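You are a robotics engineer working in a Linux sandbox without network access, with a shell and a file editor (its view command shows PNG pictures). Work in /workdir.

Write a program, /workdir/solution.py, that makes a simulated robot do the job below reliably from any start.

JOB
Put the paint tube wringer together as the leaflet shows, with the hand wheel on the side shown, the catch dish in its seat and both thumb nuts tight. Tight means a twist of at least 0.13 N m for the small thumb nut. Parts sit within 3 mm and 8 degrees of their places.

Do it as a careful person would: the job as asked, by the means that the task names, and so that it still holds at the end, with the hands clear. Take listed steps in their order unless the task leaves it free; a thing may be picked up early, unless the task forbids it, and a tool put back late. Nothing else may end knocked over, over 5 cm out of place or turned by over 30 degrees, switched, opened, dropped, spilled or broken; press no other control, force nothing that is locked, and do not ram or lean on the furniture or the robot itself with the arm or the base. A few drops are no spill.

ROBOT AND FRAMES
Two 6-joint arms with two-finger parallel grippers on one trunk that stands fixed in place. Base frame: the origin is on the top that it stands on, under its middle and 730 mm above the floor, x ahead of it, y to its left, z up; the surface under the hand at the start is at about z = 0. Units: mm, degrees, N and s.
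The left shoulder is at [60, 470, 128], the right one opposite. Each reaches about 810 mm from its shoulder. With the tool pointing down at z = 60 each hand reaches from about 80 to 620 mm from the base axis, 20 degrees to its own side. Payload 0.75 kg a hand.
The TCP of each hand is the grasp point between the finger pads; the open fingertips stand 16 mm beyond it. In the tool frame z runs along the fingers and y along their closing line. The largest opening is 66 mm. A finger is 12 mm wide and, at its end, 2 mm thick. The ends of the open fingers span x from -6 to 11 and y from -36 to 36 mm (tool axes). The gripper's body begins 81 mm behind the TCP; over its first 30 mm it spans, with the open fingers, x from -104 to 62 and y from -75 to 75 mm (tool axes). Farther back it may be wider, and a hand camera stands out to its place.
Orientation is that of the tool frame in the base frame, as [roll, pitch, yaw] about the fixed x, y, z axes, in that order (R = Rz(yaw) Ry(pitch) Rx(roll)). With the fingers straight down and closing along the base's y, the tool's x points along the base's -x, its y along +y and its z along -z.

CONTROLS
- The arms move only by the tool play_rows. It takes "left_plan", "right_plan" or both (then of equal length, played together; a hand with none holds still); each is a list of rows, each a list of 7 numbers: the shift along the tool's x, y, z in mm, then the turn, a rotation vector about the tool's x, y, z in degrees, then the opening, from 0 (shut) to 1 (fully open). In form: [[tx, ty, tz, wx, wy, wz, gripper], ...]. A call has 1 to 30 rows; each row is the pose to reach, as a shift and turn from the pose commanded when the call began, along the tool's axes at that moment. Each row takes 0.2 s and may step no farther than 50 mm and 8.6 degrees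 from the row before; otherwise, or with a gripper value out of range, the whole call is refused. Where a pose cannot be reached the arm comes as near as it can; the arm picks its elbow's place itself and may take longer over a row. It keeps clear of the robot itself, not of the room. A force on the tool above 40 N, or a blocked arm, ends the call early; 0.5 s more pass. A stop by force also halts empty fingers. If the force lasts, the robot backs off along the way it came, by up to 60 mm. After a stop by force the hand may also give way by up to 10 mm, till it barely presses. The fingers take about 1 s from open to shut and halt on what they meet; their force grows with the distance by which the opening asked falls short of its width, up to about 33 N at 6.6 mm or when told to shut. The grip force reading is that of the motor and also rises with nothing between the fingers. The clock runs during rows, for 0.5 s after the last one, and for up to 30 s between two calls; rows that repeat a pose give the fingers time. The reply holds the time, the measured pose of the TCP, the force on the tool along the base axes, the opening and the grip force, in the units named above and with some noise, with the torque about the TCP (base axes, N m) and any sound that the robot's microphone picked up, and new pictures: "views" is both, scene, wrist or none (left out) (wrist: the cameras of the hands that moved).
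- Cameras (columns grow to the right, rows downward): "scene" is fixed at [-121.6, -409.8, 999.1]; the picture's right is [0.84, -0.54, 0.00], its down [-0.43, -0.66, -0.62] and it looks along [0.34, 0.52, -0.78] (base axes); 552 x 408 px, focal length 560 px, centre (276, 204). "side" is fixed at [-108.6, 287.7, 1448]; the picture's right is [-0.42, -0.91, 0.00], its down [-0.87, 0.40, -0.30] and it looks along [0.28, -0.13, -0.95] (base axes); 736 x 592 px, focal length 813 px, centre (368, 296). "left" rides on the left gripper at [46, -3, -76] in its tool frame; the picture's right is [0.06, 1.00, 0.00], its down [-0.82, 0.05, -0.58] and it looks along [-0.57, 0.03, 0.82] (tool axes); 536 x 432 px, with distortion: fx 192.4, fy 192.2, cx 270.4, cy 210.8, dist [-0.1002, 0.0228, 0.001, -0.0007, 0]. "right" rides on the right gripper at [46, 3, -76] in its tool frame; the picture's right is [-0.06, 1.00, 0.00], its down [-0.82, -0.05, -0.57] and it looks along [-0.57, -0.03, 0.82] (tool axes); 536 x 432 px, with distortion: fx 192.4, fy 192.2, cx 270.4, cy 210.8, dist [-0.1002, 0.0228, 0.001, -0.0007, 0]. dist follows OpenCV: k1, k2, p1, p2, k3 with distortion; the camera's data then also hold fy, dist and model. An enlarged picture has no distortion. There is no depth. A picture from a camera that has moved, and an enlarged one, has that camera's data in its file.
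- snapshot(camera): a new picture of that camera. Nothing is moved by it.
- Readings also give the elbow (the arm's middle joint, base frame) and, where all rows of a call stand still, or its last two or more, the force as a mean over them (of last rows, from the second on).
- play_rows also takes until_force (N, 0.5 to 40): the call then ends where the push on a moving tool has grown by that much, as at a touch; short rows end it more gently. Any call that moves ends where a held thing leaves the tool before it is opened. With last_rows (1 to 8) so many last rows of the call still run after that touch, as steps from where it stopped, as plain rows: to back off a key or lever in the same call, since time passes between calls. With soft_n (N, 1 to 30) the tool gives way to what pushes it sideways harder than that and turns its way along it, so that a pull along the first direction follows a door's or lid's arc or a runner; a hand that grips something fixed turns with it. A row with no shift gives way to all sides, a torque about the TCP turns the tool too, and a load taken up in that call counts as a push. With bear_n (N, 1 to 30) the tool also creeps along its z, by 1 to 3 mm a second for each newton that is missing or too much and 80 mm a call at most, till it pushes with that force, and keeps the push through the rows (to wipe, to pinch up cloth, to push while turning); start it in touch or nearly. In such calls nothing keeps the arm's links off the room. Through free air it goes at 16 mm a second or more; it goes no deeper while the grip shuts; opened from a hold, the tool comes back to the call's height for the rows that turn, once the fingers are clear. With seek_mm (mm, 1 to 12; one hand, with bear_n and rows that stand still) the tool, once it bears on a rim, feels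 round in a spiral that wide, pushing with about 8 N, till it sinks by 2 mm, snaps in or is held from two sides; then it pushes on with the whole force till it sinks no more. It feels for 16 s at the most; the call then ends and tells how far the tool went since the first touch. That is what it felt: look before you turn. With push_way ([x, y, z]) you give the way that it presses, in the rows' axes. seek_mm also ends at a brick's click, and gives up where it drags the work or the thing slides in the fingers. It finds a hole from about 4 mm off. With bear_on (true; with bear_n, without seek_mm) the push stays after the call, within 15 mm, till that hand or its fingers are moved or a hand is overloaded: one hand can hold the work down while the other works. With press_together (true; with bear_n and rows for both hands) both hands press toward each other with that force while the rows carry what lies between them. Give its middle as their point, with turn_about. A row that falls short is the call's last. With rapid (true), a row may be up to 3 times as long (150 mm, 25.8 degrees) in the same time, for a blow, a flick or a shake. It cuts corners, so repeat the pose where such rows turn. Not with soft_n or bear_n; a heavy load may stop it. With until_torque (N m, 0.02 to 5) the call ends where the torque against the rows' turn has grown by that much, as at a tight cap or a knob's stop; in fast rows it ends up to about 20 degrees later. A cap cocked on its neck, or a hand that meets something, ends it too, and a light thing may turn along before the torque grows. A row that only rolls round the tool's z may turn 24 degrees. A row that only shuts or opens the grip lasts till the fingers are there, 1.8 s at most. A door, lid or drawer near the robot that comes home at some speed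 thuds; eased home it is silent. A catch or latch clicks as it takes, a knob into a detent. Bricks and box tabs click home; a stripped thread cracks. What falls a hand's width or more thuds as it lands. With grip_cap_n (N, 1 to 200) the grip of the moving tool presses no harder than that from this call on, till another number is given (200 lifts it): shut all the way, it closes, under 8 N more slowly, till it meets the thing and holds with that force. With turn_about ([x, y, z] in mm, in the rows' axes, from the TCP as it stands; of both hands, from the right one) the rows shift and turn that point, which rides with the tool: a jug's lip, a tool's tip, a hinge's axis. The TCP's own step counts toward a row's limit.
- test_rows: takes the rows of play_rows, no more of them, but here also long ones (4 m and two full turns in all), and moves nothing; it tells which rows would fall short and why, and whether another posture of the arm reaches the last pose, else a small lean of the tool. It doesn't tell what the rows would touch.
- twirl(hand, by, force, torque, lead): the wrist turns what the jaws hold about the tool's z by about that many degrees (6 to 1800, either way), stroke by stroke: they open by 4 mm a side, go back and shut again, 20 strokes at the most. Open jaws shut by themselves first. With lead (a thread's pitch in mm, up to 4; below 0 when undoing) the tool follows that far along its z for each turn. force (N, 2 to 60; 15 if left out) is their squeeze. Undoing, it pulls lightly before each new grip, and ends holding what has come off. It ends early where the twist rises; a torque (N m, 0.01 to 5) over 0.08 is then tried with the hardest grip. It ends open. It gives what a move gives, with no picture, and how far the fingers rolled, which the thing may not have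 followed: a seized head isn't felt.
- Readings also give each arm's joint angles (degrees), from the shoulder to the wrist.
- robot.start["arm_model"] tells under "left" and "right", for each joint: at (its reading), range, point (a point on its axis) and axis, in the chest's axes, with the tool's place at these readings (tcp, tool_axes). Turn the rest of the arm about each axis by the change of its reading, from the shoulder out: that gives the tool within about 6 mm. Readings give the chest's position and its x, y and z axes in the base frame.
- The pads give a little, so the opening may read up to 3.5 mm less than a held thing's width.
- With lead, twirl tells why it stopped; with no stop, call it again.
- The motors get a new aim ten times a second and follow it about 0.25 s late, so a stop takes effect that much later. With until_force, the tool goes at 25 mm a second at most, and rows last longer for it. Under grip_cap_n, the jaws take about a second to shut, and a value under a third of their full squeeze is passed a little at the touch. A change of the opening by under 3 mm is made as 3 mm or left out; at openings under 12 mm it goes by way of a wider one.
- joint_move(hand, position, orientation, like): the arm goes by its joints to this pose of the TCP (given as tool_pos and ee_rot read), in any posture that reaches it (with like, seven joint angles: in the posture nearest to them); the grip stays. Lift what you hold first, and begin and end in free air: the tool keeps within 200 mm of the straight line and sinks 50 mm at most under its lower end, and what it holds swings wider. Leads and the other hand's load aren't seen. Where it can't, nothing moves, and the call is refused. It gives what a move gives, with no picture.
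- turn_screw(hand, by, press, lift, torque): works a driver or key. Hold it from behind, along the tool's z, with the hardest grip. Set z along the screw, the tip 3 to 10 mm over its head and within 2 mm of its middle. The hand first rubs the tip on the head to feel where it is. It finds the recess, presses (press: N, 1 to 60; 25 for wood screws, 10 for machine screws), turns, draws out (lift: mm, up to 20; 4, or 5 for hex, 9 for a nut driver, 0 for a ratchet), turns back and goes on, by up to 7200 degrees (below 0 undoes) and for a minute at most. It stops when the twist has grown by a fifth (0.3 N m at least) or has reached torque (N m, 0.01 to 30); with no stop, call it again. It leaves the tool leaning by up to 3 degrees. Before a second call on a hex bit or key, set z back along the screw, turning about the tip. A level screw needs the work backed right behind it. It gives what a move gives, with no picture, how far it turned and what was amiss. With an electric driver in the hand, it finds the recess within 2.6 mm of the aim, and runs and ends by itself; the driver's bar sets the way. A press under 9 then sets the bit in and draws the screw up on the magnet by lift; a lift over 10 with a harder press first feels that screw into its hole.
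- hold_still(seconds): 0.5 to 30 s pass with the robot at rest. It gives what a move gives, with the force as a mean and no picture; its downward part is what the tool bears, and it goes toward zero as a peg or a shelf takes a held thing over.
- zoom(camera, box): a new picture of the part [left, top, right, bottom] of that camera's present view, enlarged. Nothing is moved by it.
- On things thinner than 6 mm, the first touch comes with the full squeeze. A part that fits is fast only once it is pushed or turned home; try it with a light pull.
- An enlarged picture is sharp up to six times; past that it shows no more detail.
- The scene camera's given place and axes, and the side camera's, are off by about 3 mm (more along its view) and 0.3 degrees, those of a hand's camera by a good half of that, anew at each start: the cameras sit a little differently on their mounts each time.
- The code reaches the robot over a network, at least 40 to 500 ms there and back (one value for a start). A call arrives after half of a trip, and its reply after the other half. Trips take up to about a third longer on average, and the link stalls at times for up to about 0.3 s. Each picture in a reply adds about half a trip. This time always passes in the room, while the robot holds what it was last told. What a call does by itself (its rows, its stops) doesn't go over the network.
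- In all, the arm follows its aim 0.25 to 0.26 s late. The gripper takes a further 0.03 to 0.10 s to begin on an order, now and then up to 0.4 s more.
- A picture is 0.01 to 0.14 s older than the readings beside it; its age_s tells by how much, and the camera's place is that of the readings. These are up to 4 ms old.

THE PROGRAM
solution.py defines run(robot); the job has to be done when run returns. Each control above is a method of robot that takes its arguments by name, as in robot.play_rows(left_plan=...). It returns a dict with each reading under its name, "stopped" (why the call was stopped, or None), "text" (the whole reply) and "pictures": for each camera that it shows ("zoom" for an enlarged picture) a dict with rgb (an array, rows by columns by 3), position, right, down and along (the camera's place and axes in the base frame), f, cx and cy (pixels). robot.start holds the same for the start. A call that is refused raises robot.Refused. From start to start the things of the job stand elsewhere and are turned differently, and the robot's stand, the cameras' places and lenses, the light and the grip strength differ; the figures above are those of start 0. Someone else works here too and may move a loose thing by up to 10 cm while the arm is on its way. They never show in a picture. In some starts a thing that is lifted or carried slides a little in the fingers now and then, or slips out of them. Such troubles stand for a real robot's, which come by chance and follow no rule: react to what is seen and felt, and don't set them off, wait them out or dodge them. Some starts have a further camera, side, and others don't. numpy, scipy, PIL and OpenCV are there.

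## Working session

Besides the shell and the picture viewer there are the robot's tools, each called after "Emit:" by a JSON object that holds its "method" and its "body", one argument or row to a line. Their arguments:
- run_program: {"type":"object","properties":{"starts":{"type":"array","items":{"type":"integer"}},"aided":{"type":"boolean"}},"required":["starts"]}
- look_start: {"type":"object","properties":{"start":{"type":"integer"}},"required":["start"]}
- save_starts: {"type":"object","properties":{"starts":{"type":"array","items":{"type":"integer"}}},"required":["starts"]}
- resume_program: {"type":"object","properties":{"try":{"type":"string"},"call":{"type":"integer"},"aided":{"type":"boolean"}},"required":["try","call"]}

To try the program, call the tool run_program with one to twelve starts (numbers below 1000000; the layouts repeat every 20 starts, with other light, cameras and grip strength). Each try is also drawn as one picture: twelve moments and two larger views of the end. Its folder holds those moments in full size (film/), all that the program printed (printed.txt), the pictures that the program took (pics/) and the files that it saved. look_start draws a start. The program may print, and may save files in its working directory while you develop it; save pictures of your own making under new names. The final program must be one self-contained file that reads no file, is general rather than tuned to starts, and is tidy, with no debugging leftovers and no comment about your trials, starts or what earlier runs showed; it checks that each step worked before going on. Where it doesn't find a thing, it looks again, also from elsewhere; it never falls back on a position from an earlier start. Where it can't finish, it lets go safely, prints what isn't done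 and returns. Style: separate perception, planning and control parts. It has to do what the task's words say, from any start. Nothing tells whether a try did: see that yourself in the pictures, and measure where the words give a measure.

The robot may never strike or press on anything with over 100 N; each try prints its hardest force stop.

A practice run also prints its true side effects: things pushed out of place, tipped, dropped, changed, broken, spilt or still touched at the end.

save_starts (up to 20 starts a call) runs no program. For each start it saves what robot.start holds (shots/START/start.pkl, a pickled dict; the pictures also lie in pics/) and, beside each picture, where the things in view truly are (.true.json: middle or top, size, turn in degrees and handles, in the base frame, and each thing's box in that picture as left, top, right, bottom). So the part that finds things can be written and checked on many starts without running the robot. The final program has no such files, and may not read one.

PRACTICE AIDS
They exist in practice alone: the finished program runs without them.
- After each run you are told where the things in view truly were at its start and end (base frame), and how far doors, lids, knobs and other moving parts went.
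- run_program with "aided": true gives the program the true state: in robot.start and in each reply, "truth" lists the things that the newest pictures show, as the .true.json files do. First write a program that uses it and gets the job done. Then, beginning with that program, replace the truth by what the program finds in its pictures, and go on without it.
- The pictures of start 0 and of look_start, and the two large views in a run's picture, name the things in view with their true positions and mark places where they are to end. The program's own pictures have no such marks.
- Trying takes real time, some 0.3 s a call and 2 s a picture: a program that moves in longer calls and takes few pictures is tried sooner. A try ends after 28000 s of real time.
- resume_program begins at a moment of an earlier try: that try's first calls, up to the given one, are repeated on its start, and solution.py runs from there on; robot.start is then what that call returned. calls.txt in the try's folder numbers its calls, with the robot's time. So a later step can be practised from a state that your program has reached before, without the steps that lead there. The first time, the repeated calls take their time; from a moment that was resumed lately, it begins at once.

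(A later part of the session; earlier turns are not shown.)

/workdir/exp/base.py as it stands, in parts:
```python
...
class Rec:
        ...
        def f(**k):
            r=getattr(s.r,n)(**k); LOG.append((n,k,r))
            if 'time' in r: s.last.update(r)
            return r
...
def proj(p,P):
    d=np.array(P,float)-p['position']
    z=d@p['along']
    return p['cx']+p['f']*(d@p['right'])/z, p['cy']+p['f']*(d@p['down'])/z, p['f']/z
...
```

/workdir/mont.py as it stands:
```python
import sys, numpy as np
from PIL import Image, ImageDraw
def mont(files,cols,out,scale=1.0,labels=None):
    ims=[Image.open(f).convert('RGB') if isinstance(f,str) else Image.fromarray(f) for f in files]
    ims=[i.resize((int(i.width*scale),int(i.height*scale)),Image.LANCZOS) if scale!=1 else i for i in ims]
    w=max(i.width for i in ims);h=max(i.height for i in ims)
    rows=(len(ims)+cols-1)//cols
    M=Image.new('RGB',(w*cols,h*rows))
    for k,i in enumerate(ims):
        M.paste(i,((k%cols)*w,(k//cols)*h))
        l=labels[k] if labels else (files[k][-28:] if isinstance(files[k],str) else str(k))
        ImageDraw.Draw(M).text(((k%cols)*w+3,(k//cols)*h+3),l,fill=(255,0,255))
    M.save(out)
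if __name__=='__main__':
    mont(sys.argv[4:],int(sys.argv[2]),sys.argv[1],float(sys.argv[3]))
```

View /workdir/v/a.png

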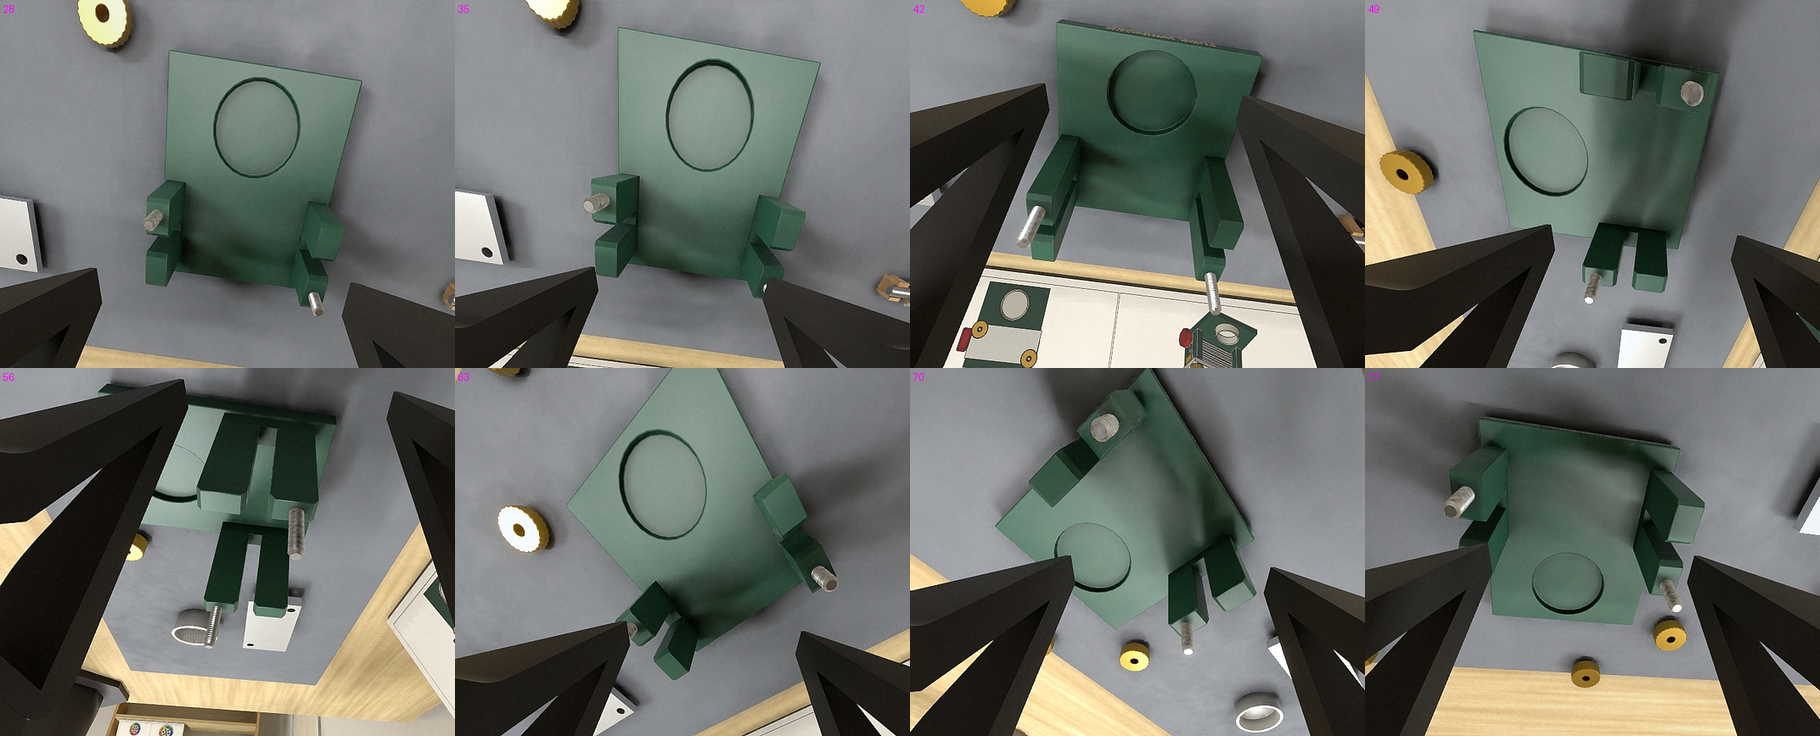

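View /workdir/v/b.png

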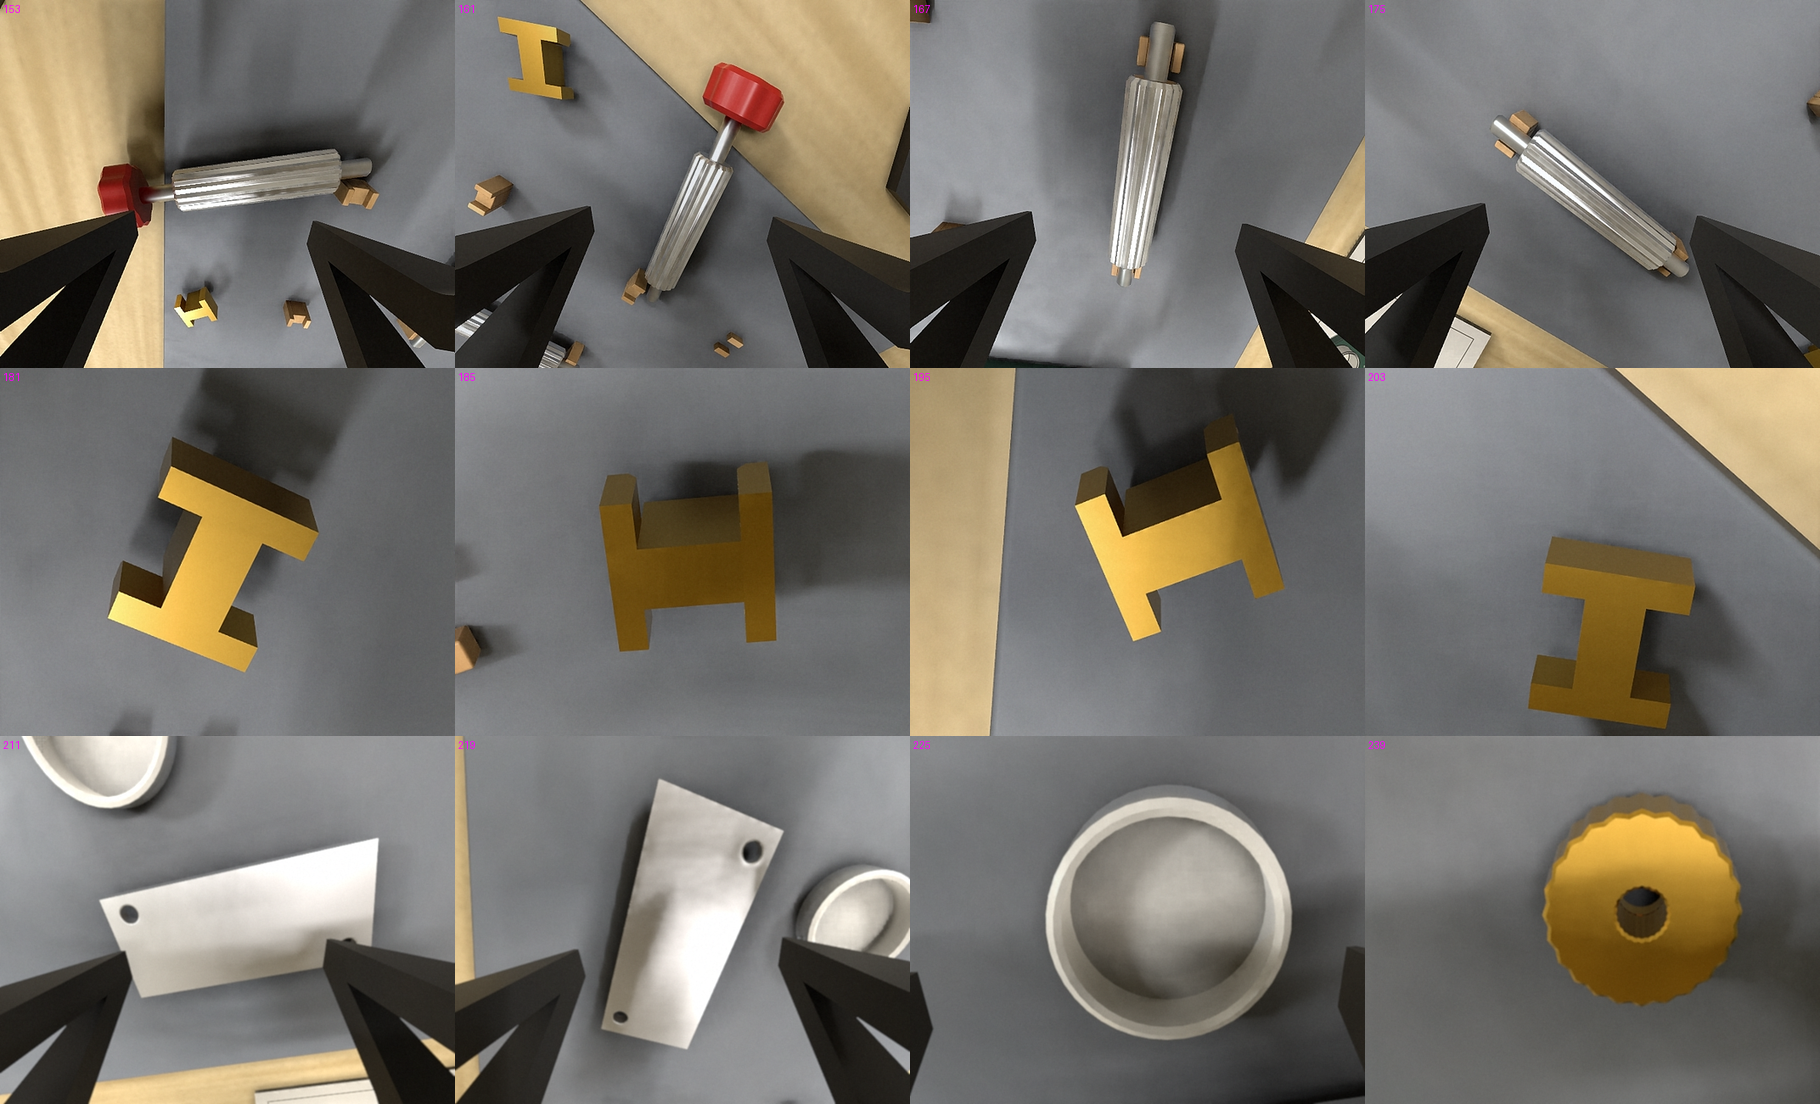

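```bash
cd /workdir; mkdir -p src; cat > src/00_head.py <<'E'
"""Assembles the paint tube wringer with two light arms, guided by their cameras.

The file has five parts: geometry, models of the things, perception, control and planning.
Lengths are in mm. Poses are 4 x 4 matrices in the base frame unless their name says otherwise.
"""
import itertools

import cv2
import numpy as np
from scipy import ndimage
from scipy.spatial import ConvexHull
from scipy.spatial.transform import Rotation

E
cat > src/10_geom.py <<'E'

# ======================================================================================
# Geometry
# ======================================================================================

X, Y, Z = np.eye(3)


def unit(v):
    v = np.asarray(v, float)
    return v / np.maximum(np.linalg.norm(v, axis=-1, keepdims=True), 1e-12)


def length(v):
    return float(np.linalg.norm(v))


def wrap(degrees, period=360.0):
    return (degrees + period / 2) % period - period / 2


def heading(v):
    return float(np.degrees(np.arctan2(v[1], v[0])))


def flat(v):
    return np.array([v[0], v[1], 0.0])


def angle_between(a, b):
    return float(np.degrees(np.arccos(np.clip(unit(a) @ unit(b), -1, 1))))


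def exp_rot(w):
    return cv2.Rodrigues(np.array(w, float))[0]


def log_rot(rot):
    return Rotation.from_matrix(rot).as_rotvec()


def turn(axis, degrees):
    return exp_rot(unit(axis) * np.radians(degrees))


def swing(a, b):
    """The smallest rotation that takes direction a to direction b."""
    return turn(np.cross(a, b), angle_between(a, b))


def pose(rot=None, at=(0, 0, 0)):
    out = np.eye(4)
    if rot is not None:
        out[:3, :3] = rot
    out[:3, 3] = at
    return out


def inverse(p):
    return pose(p[:3, :3].T, -p[:3, :3].T @ p[:3, 3])


def carry(p, points):
    return np.asarray(points, float) @ p[:3, :3].T + p[:3, 3]


def shifted(p, by):
    return pose(p[:3, :3], p[:3, 3] + by)


def turned(p, rot, about=None):
    """Pose p after a rotation about a point, by default its own origin."""
    about = p[:3, 3] if about is None else about
    return pose(rot @ p[:3, :3], about + rot @ (p[:3, 3] - about))


def nudged(p, twist):
    return pose(exp_rot(twist[3:]) @ p[:3, :3], p[:3, 3] + twist[:3])


def twist_between(a, b):
    """Shift and rotation vector (radians) that take pose a to pose b."""
    return np.r_[b[:3, 3] - a[:3, 3], log_rot(b[:3, :3] @ a[:3, :3].T)]


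def gap(a, b):
    """Distance and angle (degrees) between two poses."""
    twist = twist_between(a, b)
    return length(twist[:3]), float(np.degrees(length(twist[3:])))


def spread(mm, degrees):
    """Standard deviations of a twist."""
    return np.r_[np.ones(3) * mm, np.ones(3) * np.radians(degrees)]

E
cat > src/20_shape.py <<'E'

# ======================================================================================
# Models of the things
# ======================================================================================

class Shape:
    """A rigid body made of convex solids, with sample points on the edges that a camera sees."""

    def __init__(self, spacing=2.0):
        self.spacing = spacing
        self.corners = []                 # per solid: its corner points
        self.planes = []                  # per solid: outward planes, n . x + d <= 0 inside
        self.paints = []                  # per solid: the name of its colour
        self.rods = []                    # round solids, whose outline depends on the view
        self.samples = np.zeros((0, 9))   # point, tangent and outward direction

    def solid(self, corners, paint=None):
        corners = np.asarray(corners, float)
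        self.corners.append(corners)
        self.planes.append(np.unique(ConvexHull(corners).equations.round(6), axis=0))
        self.paints.append(paint)

    def _fractions(self, size):
        count = max(1, int(round(size / self.spacing + 0.13)))
        return ((np.arange(count) + 0.5) / count)[:, None]

    def _add(self, points, tangents, outward):
        rows = np.hstack(np.broadcast_arrays(points, unit(tangents), unit(outward)))
        self.samples = np.vstack([self.samples, rows])

    def line(self, a, b, outward):
        a, b = np.asarray(a, float), np.asarray(b, float)
        self._add(a + self._fractions(length(b - a)) * (b - a), b - a, outward)

    def prism(self, outline, sweep, paint, edges=True):
        """A convex outline swept along a vector."""
        outline, sweep = np.asarray(outline, float), np.asarray(sweep, float)
        self.solid(np.vstack([outline, outline + sweep]), paint)
        following = np.roll(outline, -1, axis=0)
        sides = unit(np.cross(following - outline, sweep))
        sides *= np.sign(np.sum(sides * (outline - outline.mean(0)), axis=1))[:, None]
        for i in range(len(outline) if edges else 0):
            self.line(outline[i], following[i], sides[i] - unit(sweep))
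            self.line(outline[i] + sweep, following[i] + sweep, sides[i] + unit(sweep))
            self.line(outline[i], outline[i] + sweep, sides[i] + sides[i - 1])

    def box(self, xs, ys, zs, paint=None, edges=True):
        outline = [(xs[i], ys[j], zs[0]) for i, j in ((0, 0), (1, 0), (1, 1), (0, 1))]
        self.prism(outline, (zs[1] - zs[0]) * Z, paint, edges)

    @staticmethod
    def _spokes(axis, fractions):
        first = unit(np.cross(axis, Y if abs(axis[1]) < 0.9 else X))
        return np.cos(2 * np.pi * fractions) * first + np.sin(2 * np.pi * fractions) * np.cross(axis, first)

    def circle(self, centre, facing, radius, hollow=False):
        spokes = self._spokes(facing, self._fractions(max(2 * np.pi * radius, 16 * self.spacing)))
        self._add(centre + radius * spokes, np.cross(facing, spokes), facing + (-spokes if hollow else spokes))

    def rod(self, a, b, radius, paint, bevels=(0.0, 0.0)):
        """A cylinder from a to b. A bevel of None leaves the edge of that end out."""
        a, b = np.asarray(a, float), np.asarray(b, float)
        axis = unit(b - a)
        spokes = self._spokes(axis, np.arange(16)[:, None] / 16)
        rings, ends = [], []
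        for end, facing, bevel in ((a, -axis, bevels[0]), (b, axis, bevels[1])):
            ends.append(end - (bevel or 0) * facing)
            rings.append(ends[-1] + radius * spokes)
            if bevel:
                rings.append(end + (radius - bevel) * spokes)
            if bevel is not None:
                self.circle(end, facing, radius - bevel)
        self.solid(np.vstack(rings), paint)
        self.rods.append((ends[0] + self._fractions(length(b - a)) * (ends[1] - ends[0]), axis, radius))

    def finish(self):
        """Drops the edge samples that lie where two solids join."""
        points, tangents, outward = np.hsplit(self.samples, 3)
        across = np.cross(tangents, outward)
        buried = [self.contains(points + 0.05 * outward + side * 0.2 * across) for side in (-1, 1)]
        seam = (buried[0] | buried[1]) & ~self.contains(points + 0.1 * outward)
        self.samples = self.samples[~seam & ~(buried[0] & buried[1])]
        self.hull = np.vstack(self.corners)
        self.hull = self.hull[ConvexHull(self.hull).vertices]
        self.middle = (self.hull.min(0) + self.hull.max(0)) / 2
        self.radius = float(np.linalg.norm(self.hull - self.middle, axis=1).max())
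        self.balls = [(c.mean(0), np.linalg.norm(c - c.mean(0), axis=1).max()) for c in self.corners]
        return self

    def clearance(self, points):
        """For each point, about its distance from the body; negative inside."""
        return np.min([(points @ p[:, :3].T + p[:, 3]).max(1) for p in self.planes], axis=0)

    def contains(self, points):
        return self.clearance(points) < 0

    def hides(self, points, eye):
        """Which points lie behind the body as seen from the eye, all in the body's frame."""
        hidden = np.zeros(len(points), bool)
        rays = points - eye
        ways = unit(rays)
        for planes, (centre, radius) in zip(self.planes, self.balls):
            near = (centre - eye) @ (centre - eye) - (ways @ (centre - eye)) ** 2 < radius ** 2
            near = np.flatnonzero(near & ~hidden)
            if len(near):
                height = planes[:, :3] @ eye + planes[:, 3]
                slope = rays[near] @ planes[:, :3].T
                slope[np.abs(slope) < 1e-9] = 1e-9
                meet = -height / slope
                enter = np.where(slope < 0, meet, 0).max(1)
                leave = np.where(slope > 0, meet, 1).min(1)
                hidden[near] = np.maximum(enter, 0) < np.minimum(leave, 1)
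        return hidden

    def edges(self, eye):
        """All edge samples for an eye in the body's frame, hidden ones included."""
        rows = [self.samples]
        for middles, axis, radius in self.rods:
            offset = eye - middles[0] - ((eye - middles[0]) @ axis) * axis
            lean = min(radius / max(length(offset), 1e-6), 1.0)
            for side in (-1, 1):
                normal = lean * unit(offset) + side * np.sqrt(1 - lean ** 2) * np.cross(axis, unit(offset))
                rows.append(np.hstack(np.broadcast_arrays(middles + radius * normal, axis, normal)))
        return np.vstack(rows)

    def seen_edges(self, eye):
        rows = self.edges(eye)
        return rows[~self.hides(rows[:, :3] + 0.12 * rows[:, 6:], eye)]

E
cat > src/30_view.py <<'E'

# ======================================================================================
# Perception: pictures, and fitting a model's edges to them
# ======================================================================================

class View:
    """A picture without distortion, the pose of its camera and what stands in its way."""

    def __init__(self, picture):
        self.rgb = np.ascontiguousarray(picture["rgb"], dtype=np.uint8)
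        self.f = float(picture["f"])
        self.centre = np.array([picture["cx"], picture["cy"]], float) - 0.5
        axes = np.column_stack([picture["right"], picture["down"], picture["along"]])
        self.pose = pose(Rotation.from_matrix(axes).as_matrix(), picture["position"])
        self.size = np.array(self.rgb.shape[1::-1])
        self.screens = []      # (shape, pose) of bodies that may hide others
        self.mask = None       # pixels that show the robot itself
        self.tone = cv2.GaussianBlur(np.sqrt(self.rgb.astype(np.float32) + 8) * 16, (0, 0), 0.8)
        self.memo = {}

    @property
    def eye(self):
        return self.pose[:3, 3]

    def local(self, points):
        return (np.asarray(points, float) - self.eye) @ self.pose[:3, :3]

    def project(self, points):
        local = self.local(points)
        return self.centre + self.f * local[..., :2] / np.maximum(local[..., 2:], 1.0)

    def scale(self, point):
        """Pixels per mm at a point."""
        return self.f / max(self.local(point)[2], 1.0)

    def ray(self, pixels):
        xy = (np.asarray(pixels, float) - self.centre) / self.f
        return np.concatenate([xy, np.ones_like(xy[..., :1])], axis=-1) @ self.pose[:3, :3].T

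    def on_level(self, pixels, z):
        """Where the rays of these pixels meet the height z."""
        rays = self.ray(pixels)
        return self.eye + rays * (z - self.eye[2]) / np.minimum(rays[..., 2:], -1e-3)

    def shows(self, points, margin=3):
        """Which points fall on the picture and are not hidden."""
        pixels = self.project(points)
        good = np.all((pixels > margin) & (pixels < self.size - 1 - margin), axis=-1) & (self.local(points)[:, 2] > 15)
        if self.mask is not None:
            column, row = np.round(pixels[good]).astype(int).T
            good[good] = ~self.mask[row, column]
        for shape, where in self.screens:
            back = inverse(where)
            good[good] = ~shape.hides(carry(back, points[good]), carry(back, self.eye))
        return good

    def normals(self, points, tangents):
        """Picture directions across the edges, and how much of each edge's length is seen."""
        local, along = self.local(points), tangents @ self.pose[:3, :3]
        run = along[..., :2] - local[..., :2] / local[..., 2:] * along[..., 2:]
        return unit(run[..., ::-1] * [1, -1]), np.linalg.norm(run, axis=-1)

    def model_edges(self, shape, where):
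        """Points and tangents of a shape's edges as far as this view shows them."""
        rows = shape.seen_edges(carry(inverse(where), self.eye))
        points, tangents = carry(where, rows[:, :3]), rows[:, 3:6] @ where[:3, :3].T
        good = self.shows(points + 0.3 * rows[:, 6:] @ where[:3, :3].T)
        good[good] = self.normals(points[good], tangents[good])[1] > 0.3
        return points[good], tangents[good]

    def edges_across(self, pixels, normals, reach, count=5):
        """Offsets and weights of the clearest picture edges along each normal."""
        steps = np.arange(-reach - 2, reach + 3)
        along = normals[:, ::-1] * [1, -1]
        grid = (pixels[:, None, None] + steps[None, None, :, None] * normals[:, None, None]
                + np.array([-2.5, 0, 2.5])[None, :, None, None] * along[:, None, None])
        grid = grid.reshape(len(pixels), -1, 2).astype(np.float32)
        strips = cv2.remap(self.tone, grid, None, cv2.INTER_LINEAR, borderMode=cv2.BORDER_REPLICATE)
        strips = strips.reshape(len(pixels), 3, -1, 3)
        profile = strips.mean(1)
        slope = np.linalg.norm(profile[:, 2:] - profile[:, :-2], axis=2) / 2
        askew = np.linalg.norm(strips[:, 2, 2:-2] - strips[:, 0, 2:-2], axis=2) / 5
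        before, here, after = slope[:, :-2], slope[:, 1:-1], slope[:, 2:]
        peaks = np.where((here >= before) & (here > after) & (here > 1.6 * askew), here, 0)
        best = np.argsort(-peaks, axis=1)[:, :count]
        before, here, after, peaks = (np.take_along_axis(a, best, 1) for a in (before, here, after, peaks))
        fine = np.clip(0.5 * (before - after) / np.minimum(before - 2 * here + after, -1e-6), -0.5, 0.5)
        clear = np.maximum(peaks - 1.5, 0)
        return best - reach + fine, clear / (clear + 3.0)


class Fit:
    """A fitted pose, the share of its edges that the pictures confirm, and how well they fix it."""

    def __init__(self, where, support=0.0, count=0, information=None):
        self.pose = where
        self.support = support
        self.count = count
        self.information = np.eye(6) * 1e-6 if information is None else information

    def doubt(self, point):
        """Standard deviation of the place of a point that rides with the body."""
        lever = np.hstack([np.eye(3), np.cross(np.eye(3), point - self.pose[:3, 3]).T])
        return float(np.sqrt(np.trace(lever @ np.linalg.inv(self.information) @ lever.T)))


class EdgeMatch:
    """The edge samples of a shape in one view, each with the picture edges that may belong to it."""

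    def __init__(self, view, shape, where, reach):
        points, tangents = view.model_edges(shape, where)
        self.view, self.reach, self.count = view, reach, len(points)
        self.points = carry(inverse(where), points)
        self.pixels = view.project(points)
        self.normals = view.normals(points, tangents)[0]
        if self.count:
            self.offsets, self.weights = view.edges_across(self.pixels, self.normals, reach)

    def misses(self, where):
        moved = np.sum((self.view.project(carry(where, self.points)) - self.pixels) * self.normals, axis=1)
        return self.offsets - moved[:, None]

    def equations(self, where, blur):
        """Rows, right sides and weights for a twist that brings the samples onto the edges."""
        misses = self.misses(where)
        likely = self.weights * np.exp(-0.5 * (misses / blur) ** 2)
        total = likely.sum(1)
        points = carry(where, self.points)
        local = self.view.local(points)
        pull = np.column_stack([self.normals, -np.sum(self.normals * local[:, :2], axis=1) / local[:, 2]])
        pull = (pull * self.view.f / local[:, 2:]) @ self.view.pose[:3, :3].T
        rows = np.hstack([pull, np.cross(points - where[:3, 3], pull)])
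        return rows, (likely * misses).sum(1) / (total + 1e-9), total / (total + 0.15)

    def confirmed(self, where):
        slack = max(1.2, 0.22 * self.view.scale(where[:3, 3]))
        return (np.minimum(2.5 * self.weights, 1) * np.exp(-0.5 * (self.misses(where) / slack) ** 2)).max(1)


def fit_shape(shape, start, views, sigma, reach_mm=3.0, prior=None):
    """Moves a shape from a start pose till its edges lie on those of the pictures."""
    prior = start if prior is None else prior
    stiffness = np.diag(1 / sigma ** 2) if np.ndim(sigma) == 1 else np.linalg.inv(sigma)
    where, matches, information = start, [], stiffness
    for share in (1.0, 0.5, 0.25, 0.0):
        reaches = [int(np.clip(share * reach_mm * v.scale(carry(where, shape.middle)), 4, 45)) for v in views]
        matches = [EdgeMatch(view, shape, where, reach) for view, reach in zip(views, reaches)]
        matches = [m for m in matches if m.count >= 6]
        if not matches:
            return Fit(start)
        for narrowing in (0.5, 0.4, 0.3, 0.25, 0.25):
            information, push = stiffness.copy(), stiffness @ twist_between(where, prior)
            for match in matches:
                blur = narrowing * match.reach
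                rows, misses, weights = match.equations(where, blur)
                weights = weights / (1.5 + 0.5 * blur) ** 2
                information += rows.T @ (rows * weights[:, None])
                push += rows.T @ (weights * misses)
            where = nudged(where, np.linalg.solve(information, push))
    confirmed = np.concatenate([m.confirmed(where) for m in matches])
    return Fit(where, float(confirmed.mean()), len(confirmed), information)

E
cat > dev.py <<'E'
import glob, pickle, sys, time, json, os
_src=''
for _f in sorted(glob.glob('/workdir/src/*.py')):
    exec(compile(open(_f).read(),_f,'exec'))
from mont import mont
np.set_printoptions(precision=2,suppress=True,linewidth=170)
def draw(view,items,up=1,crop=None):
    im=cv2.resize(view.rgb,None,fx=up,fy=up,interpolation=cv2.INTER_CUBIC)
    for k,(shape,where) in enumerate(items):
        p,t=view.model_edges(shape,where)
        for u in (view.project(p)+0.5)*up-0.5:
            cv2.circle(im,(int(round(u[0]*16)),int(round(u[1]*16))),14,[(255,0,255),(0,255,255),(255,255,0),(0,80,255)][k%4],-1,cv2.LINE_AA,4)
    return im
def show(p):
    return f"{p[:3,3].round(2)} {Rotation.from_matrix(p[:3,:3]).as_euler('xyz',degrees=True).round(2)}"
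def tw(t): return f"{t[:3].round(2)} {np.degrees(t[3:]).round(2)}"
def bundle(make,dims,obs,free,iters=6,reach=5,sig=spread(5,5)):
    """obs: list of [view,pose]; fits dims and poses"""
    for it in range(iters):
        sh=make(**dims); alts=[make(**{**dims,k:dims[k]+1e-4}) for k in free]
        n=len(free); N=n+6*len(obs); H=np.zeros((N,N)); g=np.zeros(N); H[:n,:n]+=np.eye(n)*3
        res=[]
        for i,o in enumerate(obs):
            v,w=o[:2]
            eye=carry(inverse(w),v.eye); rows=sh.edges(eye)
            m=EdgeMatch(v,sh,w,reach)
            idx=np.argmin(np.linalg.norm(m.points[:,None]-rows[None,:,:3],axis=2),axis=1)
            J,r,wt=m.equations(w,max(1.0,reach*0.5*(1-it/(iters-1.5))))
            D=np.stack([np.sum(((a.edges(eye)[idx,:3]-rows[idx,:3])/1e-4@w[:3,:3].T)*J[:,:3],1) if len(a.edges(eye))==len(rows) else 0*r for a in alts],1)
            A=np.zeros((len(r),N)); A[:,:n]=D; A[:,n+6*i:n+6*i+6]=J
            H+=A.T@(A*wt[:,None]); g+=A.T@(wt*r); H[n+6*i:n+6*i+6,n+6*i:n+6*i+6]+=np.diag(1/(o[2] if len(o)>2 else sig)**2)
            res.append(m.confirmed(w).mean())
        d=np.linalg.solve(H,g)
        for k,x in zip(free,d): dims[k]+=x
        for i,o in enumerate(obs): o[1]=nudged(o[1],d[n+6*i:n+6*i+6])
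    sd=np.sqrt(np.diag(np.linalg.inv(H)))[:n]
    print(' '.join(f'{k}={dims[k]:.2f}({s:.2f})' for k,s in zip(free,sd)),np.array(res))
E
cat > t1.py <<'E'
from dev import *
L=pickle.load(open('runs/005_start0/log.pkl','rb'))
L1=pickle.load(open('runs/004_start1/log.pkl','rb'))
def frame(back=26,top=10,yi=41,yo=53,xi=4.5,xo=23,h=68,ch=2.5,cz=2.5,floor=15,sx=16,sy=47,sr=3,sh=88,dx=-62,dr=25,dz=6,sb=0.8,w=53,l=124):
    s=Shape(3.0)
    s.box((back-l,back),(-w,w),(0,top),'green')
    for sy_ in (-1,1):
        s.box((-xi,xi),sorted((sy_*yi,sy_*yo)),(top,floor),'green')
        for sx_ in (-1,1):
            s.prism([(sx_*x,sy_*yi,z) for x,z in ((xi,top),(xo,top),(xo,h),(xi+ch,h),(xi,h-cz))],sy_*(yo-yi)*Y,'green')
        s.rod((sy_*sx,sy_*sy,h),(sy_*sx,sy_*sy,sh),sr,'steel',(0,sb))
    s.circle(np.array([dx,0,top]),Z,dr,True)
    return s.finish()
if __name__=='__main__':
    V=[(View(r['pictures']['zoom']),105) for n,k,r in L if n=='zoom' and k.get('tag')=='wringer frame'][:2]+[(View(r['pictures']['zoom']),-45) for n,k,r in L1 if n=='zoom'][:2]
    s=frame(yi=38,yo=50,sy=44,back=30,dx=-60)
    out=[]
    for v,y in V:
        t=time.time();f=fit_shape(s,pose(None,(366,y,12)),[v],spread(5,0.3),15);print(time.time()-t,show(f.pose),f.support,f.count)
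        out.append(draw(v,[(s,f.pose)],800/v.size[0]))
    mont(out,2,'v/a.png')
E
python3 t1.py
```

```text
0.023621082305908203 [358.59 106.29  12.62] [0.44 0.29 0.65] 0.4808983481719617 542
0.025363445281982422 [367.33 102.06  10.07] [ 0.31 -1.28 -0.78] 0.2977744352658039 495
0.023619413375854492 [357.53 -43.32  19.43] [ 0.82 -0.14 -0.08] 0.49604742942635854 596
0.02598714828491211 [362.26 -40.69  16.98] [-0.28 -1.3  -1.29] 0.3035043827277343 501
```

View /workdir/v/a.png

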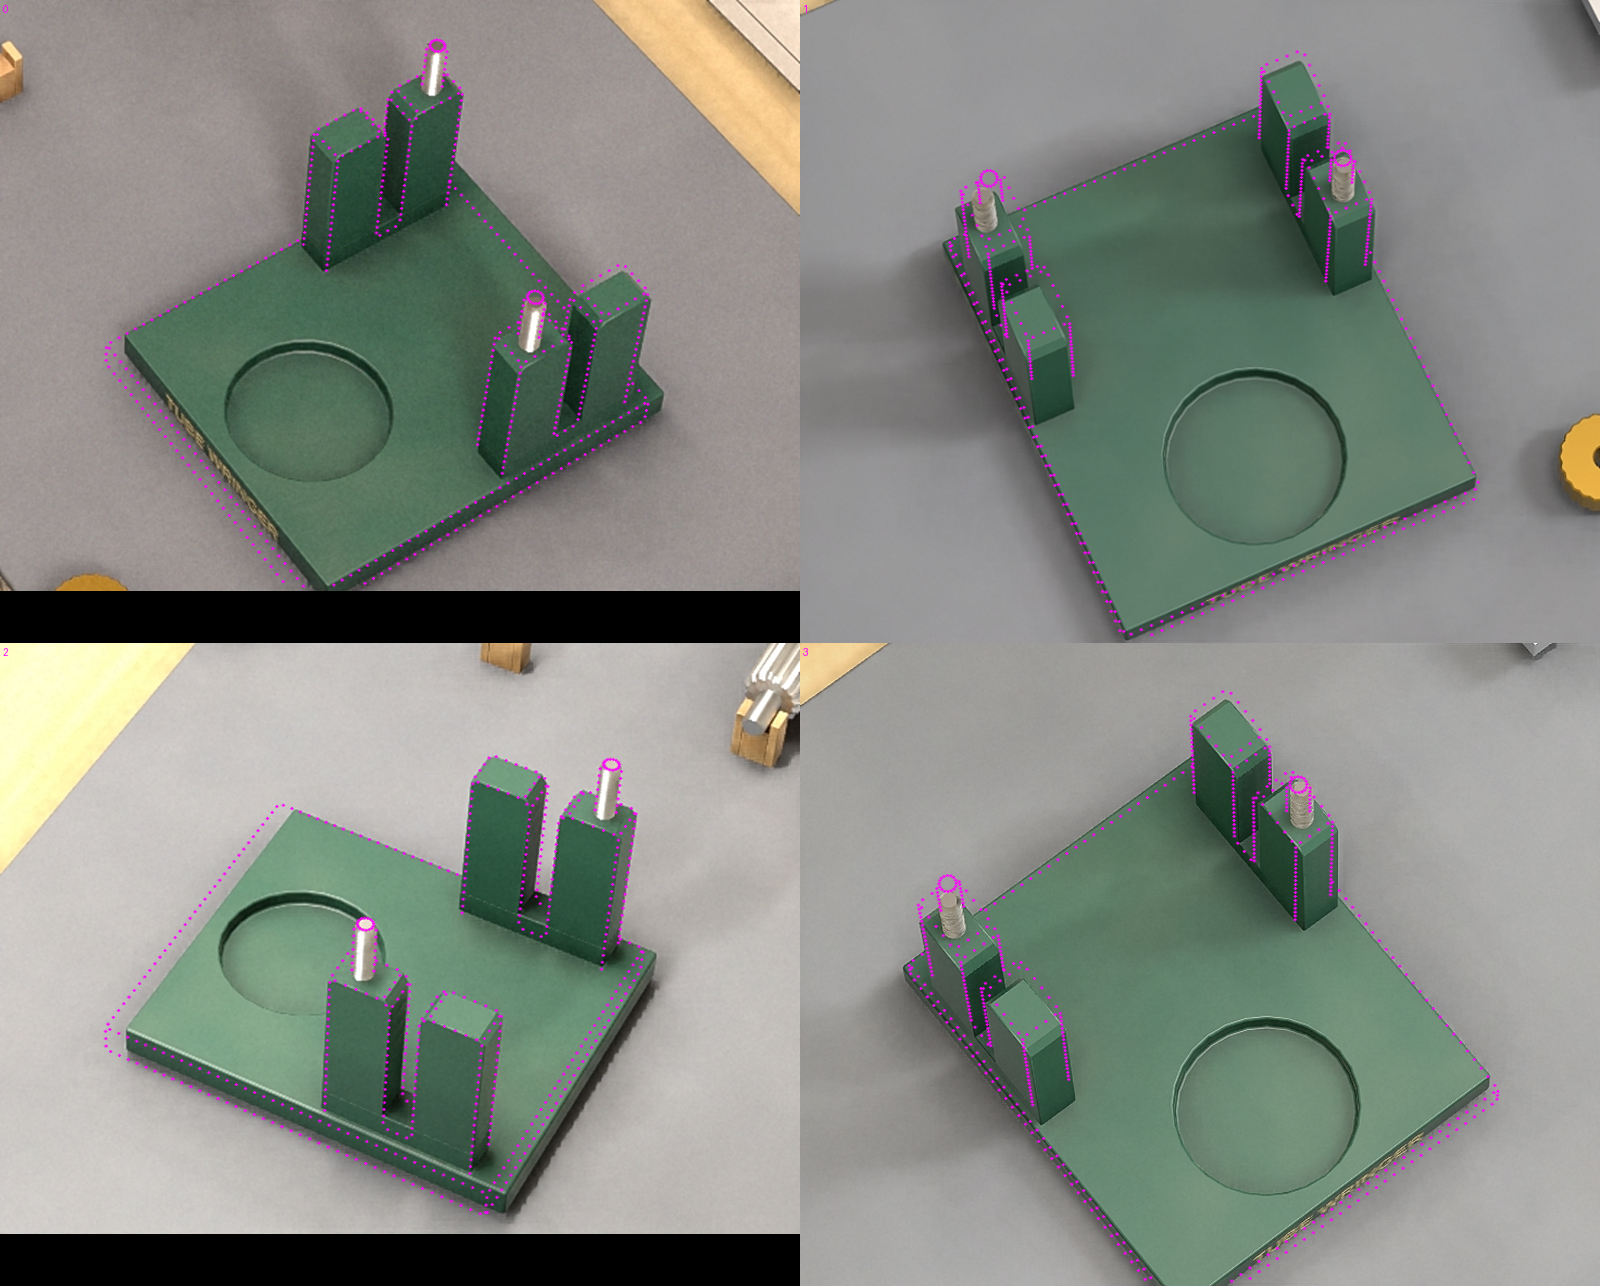

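```bash
cd /workdir; python3 - <<'E'
s=open('src/20_shape.py').read()
s=s.replace('''    def finish(self):
        """Drops the edge samples that lie where two solids join."""''','''    def weld(self):
        """Drops the edge samples that lie where two solids join."""''')
s=s.replace('''~(buried[0] & buried[1])]
''','''~(buried[0] & buried[1])]

    def finish(self):
''')
open('src/20_shape.py','w').write(s)
E
cat >> src/30_view.py <<'E'

def edge_field(view, shrink):
    """For eight edge directions, how near each pixel of the shrunk picture is to such an edge."""
    if ("edges", shrink) not in view.memo:
        small = cv2.resize(view.tone, None, fx=1 / shrink, fy=1 / shrink, interpolation=cv2.INTER_AREA)
        gx, gy = (cv2.Sobel(small, cv2.CV_32F, dx, 1 - dx, scale=1 / 8) for dx in (1, 0))
        xx, yy, xy = (gx * gx).sum(2), (gy * gy).sum(2), (gx * gy).sum(2)
        clear = np.maximum(np.sqrt(xx + yy) - 2.0, 0)
        strength, way = clear / (clear + 5.0), 0.5 * np.arctan2(2 * xy, xx - yy)
        layers = [strength * np.cos(way - k * np.pi / 8).astype(np.float32) ** 12 for k in range(8)]
        view.memo["edges", shrink] = np.stack([cv2.GaussianBlur(layer, (0, 0), 0.8) for layer in layers])
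    return view.memo["edges", shrink]


def slide_edges(shape, start, view, reach_mm, grain_mm=1.0):
    """The best shift of a shape across the line of sight: its score and the shifted pose."""
    points, tangents = view.model_edges(shape, start)
    if len(points) < 8:
        return 0.0, start
    keep = np.linspace(0, len(points) - 1, min(len(points), 160)).astype(int)
    points, tangents = points[keep], tangents[keep]
    scale = view.scale(points.mean(0))
    shrink = int(np.clip(round(grain_mm * scale), 1, 8))
    field = edge_field(view, shrink)
    reach = int(np.ceil(reach_mm * scale / shrink))
    normals = view.normals(points, tangents)[0]
    layers = np.round(np.arctan2(normals[:, 1], normals[:, 0]) * 8 / np.pi).astype(int) % 8
    cells = np.round((view.project(points) + 0.5) / shrink - 0.5).astype(int)
    scores = np.zeros((2 * reach + 1, 2 * reach + 1), np.float32)
    for layer, (column, row) in zip(layers, cells):
        top, left = max(reach - row, 0), max(reach - column, 0)
        patch = field[layer, row - reach + top:row + reach + 1, column - reach + left:column + reach + 1]
        scores[top:top + patch.shape[0], left:left + patch.shape[1]] += patch
    row, column = np.unravel_index(scores.argmax(), scores.shape)
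    move = view.pose[:3, :2] @ (np.array([column, row]) - reach) * shrink / scale
    return float(scores.max()) / len(points), shifted(start, move)

E
cat > t1.py <<'E'
from dev import *
L=pickle.load(open('runs/005_start0/log.pkl','rb'))
L1=pickle.load(open('runs/004_start1/log.pkl','rb'))
def frame(back=36,top=10,yi=39,yo=51,xi=4.5,xo=23.5,h=66,ch=2.5,cz=3,co=2,coz=2,floor=15,sx=16,sy=45,sr=3,sh=88,dx=-55,dr=25,dz=6,sb=0.8,w=53,l=124):
    s=Shape(3.0)
    s.box((back-l,back),(-w,w),(0,top),'green')
    for sy_ in (-1,1):
        s.box((-xi,xi),sorted((sy_*yi,sy_*yo)),(top,floor),'green')
        for sx_ in (-1,1):
            s.prism([(sx_*x,sy_*yi,z) for x,z in ((xi,top),(xo,top),(xo,h-coz),(xo-co,h),(xi+ch,h),(xi,h-cz))],sy_*(yo-yi)*Y,'green')
        s.rod((sy_*sx,sy_*sy,h),(sy_*sx,sy_*sy,sh),sr,'steel',(0,sb))
    s.weld()
    s.circle(np.array([dx,0,top]),Z,dr,True)
    return s.finish()
if __name__=='__main__':
    V=[(View(r['pictures']['zoom']),105,k['camera']) for n,k,r in L if n=='zoom' and k.get('tag')=='wringer frame']+[(View(r['pictures']['zoom']),-45,'s') for n,k,r in L1 if n=='zoom'][:2]
    import inspect
    dims={k:float(p.default) for k,p in inspect.signature(frame).parameters.items()}
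    s=frame()
    obs=[]
    for v,y,c in V:
        if c=='left': v.mask=cv2.dilate(cv2.morphologyEx(((v.rgb.max(2)<70)&(v.rgb[...,1].astype(int)-v.rgb[...,0]<4)).astype(np.uint8),cv2.MORPH_OPEN,np.ones((9,9))),np.ones((9,9)))>0
        p0=pose(None,(360,y,12)); best=None
        for a in ([0] if c!='left' else [-6,-3,0,3,6]):
            sc,p=slide_edges(s,turned(p0,turn(Z,a)),v,20,1.5)
            f=fit_shape(s,p,[v],spread(5,3 if c=='left' else .3),5)
            f=fit_shape(s,f.pose,[v],spread(5,3 if c=='left' else .3),3)
            if best is None or f.support>best.support: best=f
        obs.append([v,best.pose])
    free=[k for k in dims if k not in('dz','l')]
    bundle(frame,dims,obs,free,8,8);bundle(frame,dims,obs,free,8,4)
    s=frame(**dims)
    for (v,w),(_,y,c) in zip(obs,V):
        true=pose(None,(360,y,12))@inverse(w)@v.pose
        print(c,show(w),'cam err',tw(twist_between(v.pose,true)))
    mont([draw(v,[(s,w)],800/v.size[0]) for v,w in [obs[i] for i in (5,6,9,10)]],2,'v/a.png')
E
python3 t1.py
```

```text
back=35.89(0.04) top=9.59(0.09) yi=39.29(0.02) yo=51.06(0.02) xi=4.60(0.02) xo=23.98(0.02) h=66.05(0.11) ch=1.86(0.04) cz=3.18(0.10) co=1.77(0.04) coz=2.19(0.10) floor=17.66(0.16) sx=16.05(0.03) sy=45.12(0.03) sr=2.94(0.02) sh=86.28(0.12) dx=-57.36(0.04) dr=25.23(0.02) sb=1.00(0.03) w=52.81(0.02) [0.87 0.85 0.85 0.86 0.87 0.83 0.86 0.85 0.87 0.88 0.86 0.87]
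back=35.90(0.04) top=9.58(0.09) yi=39.29(0.02) yo=51.05(0.02) xi=4.60(0.02) xo=23.98(0.02) h=66.08(0.11) ch=1.87(0.04) cz=3.15(0.10) co=1.79(0.04) coz=2.16(0.10) floor=17.68(0.16) sx=16.07(0.03) sy=45.13(0.03) sr=2.95(0.02) sh=86.30(0.12) dx=-57.37(0.04) dr=25.26(0.02) sb=1.04(0.03) w=52.81(0.02) [0.86 0.86 0.85 0.86 0.88 0.84 0.87 0.86 0.88 0.89 0.86 0.87]
scene [358.75 105.64  13.32] [0.09 0.17 0.07] cam err [-2.29  1.52 -1.93] [-0.09 -0.17 -0.07]
side [362.8  103.31  10.59] [-0.28 -0.01  0.09] cam err [-2.14 -4.51  2.4 ] [ 0.28  0.01 -0.09]
left [369.08 116.13  13.51] [ 3.25 -1.39 -3.92] cam err [-1.48 -1.27  0.94] [-3.2   1.5   3.88]
left [366.58 114.79  13.33] [ 3.17 -1.14 -4.48] cam err [-1.64 -2.16 -0.02] [-3.12  1.26  4.44]
left [367.35 106.13  14.81] [ 3.2  -1.37 -4.93] cam err [-2.7  -2.8   0.69] [-3.14  1.51  4.89]
left [364.4  114.5   13.12] [ 3.52 -1.09 -4.45] cam err [-3.65  2.37 -3.83] [-3.47  1.23  4.42]
left [354.59 112.51   8.6 ] [ 3.47 -0.55 -5.15] cam err [-4.88  2.3  -4.84] [-3.44  0.7   5.13]
left [365.56 113.91  13.01] [ 3.36 -1.22 -4.52] cam err [-3.15 -0.19 -1.86] [-3.31  1.35  4.49]
left [364.1 115.3  13.5] [ 3.65 -1.32 -4.58] cam err [-1.84  4.61 -4.54] [-3.59  1.47  4.53]
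left [364.4  116.38  13.43] [ 3.46 -1.31 -4.52] cam err [ 0.46  4.22 -2.77] [-3.41  1.45  4.48]
s [353.69 -35.58  11.96] [0.27 0.23 0.26] cam err [ 0.73 -7.06  3.75] [-0.27 -0.23 -0.26]
s [360.55 -40.56   9.9 ] [0.16 0.09 0.13] cam err [-1.95  0.25  0.7 ] [-0.16 -0.09 -0.13]
```

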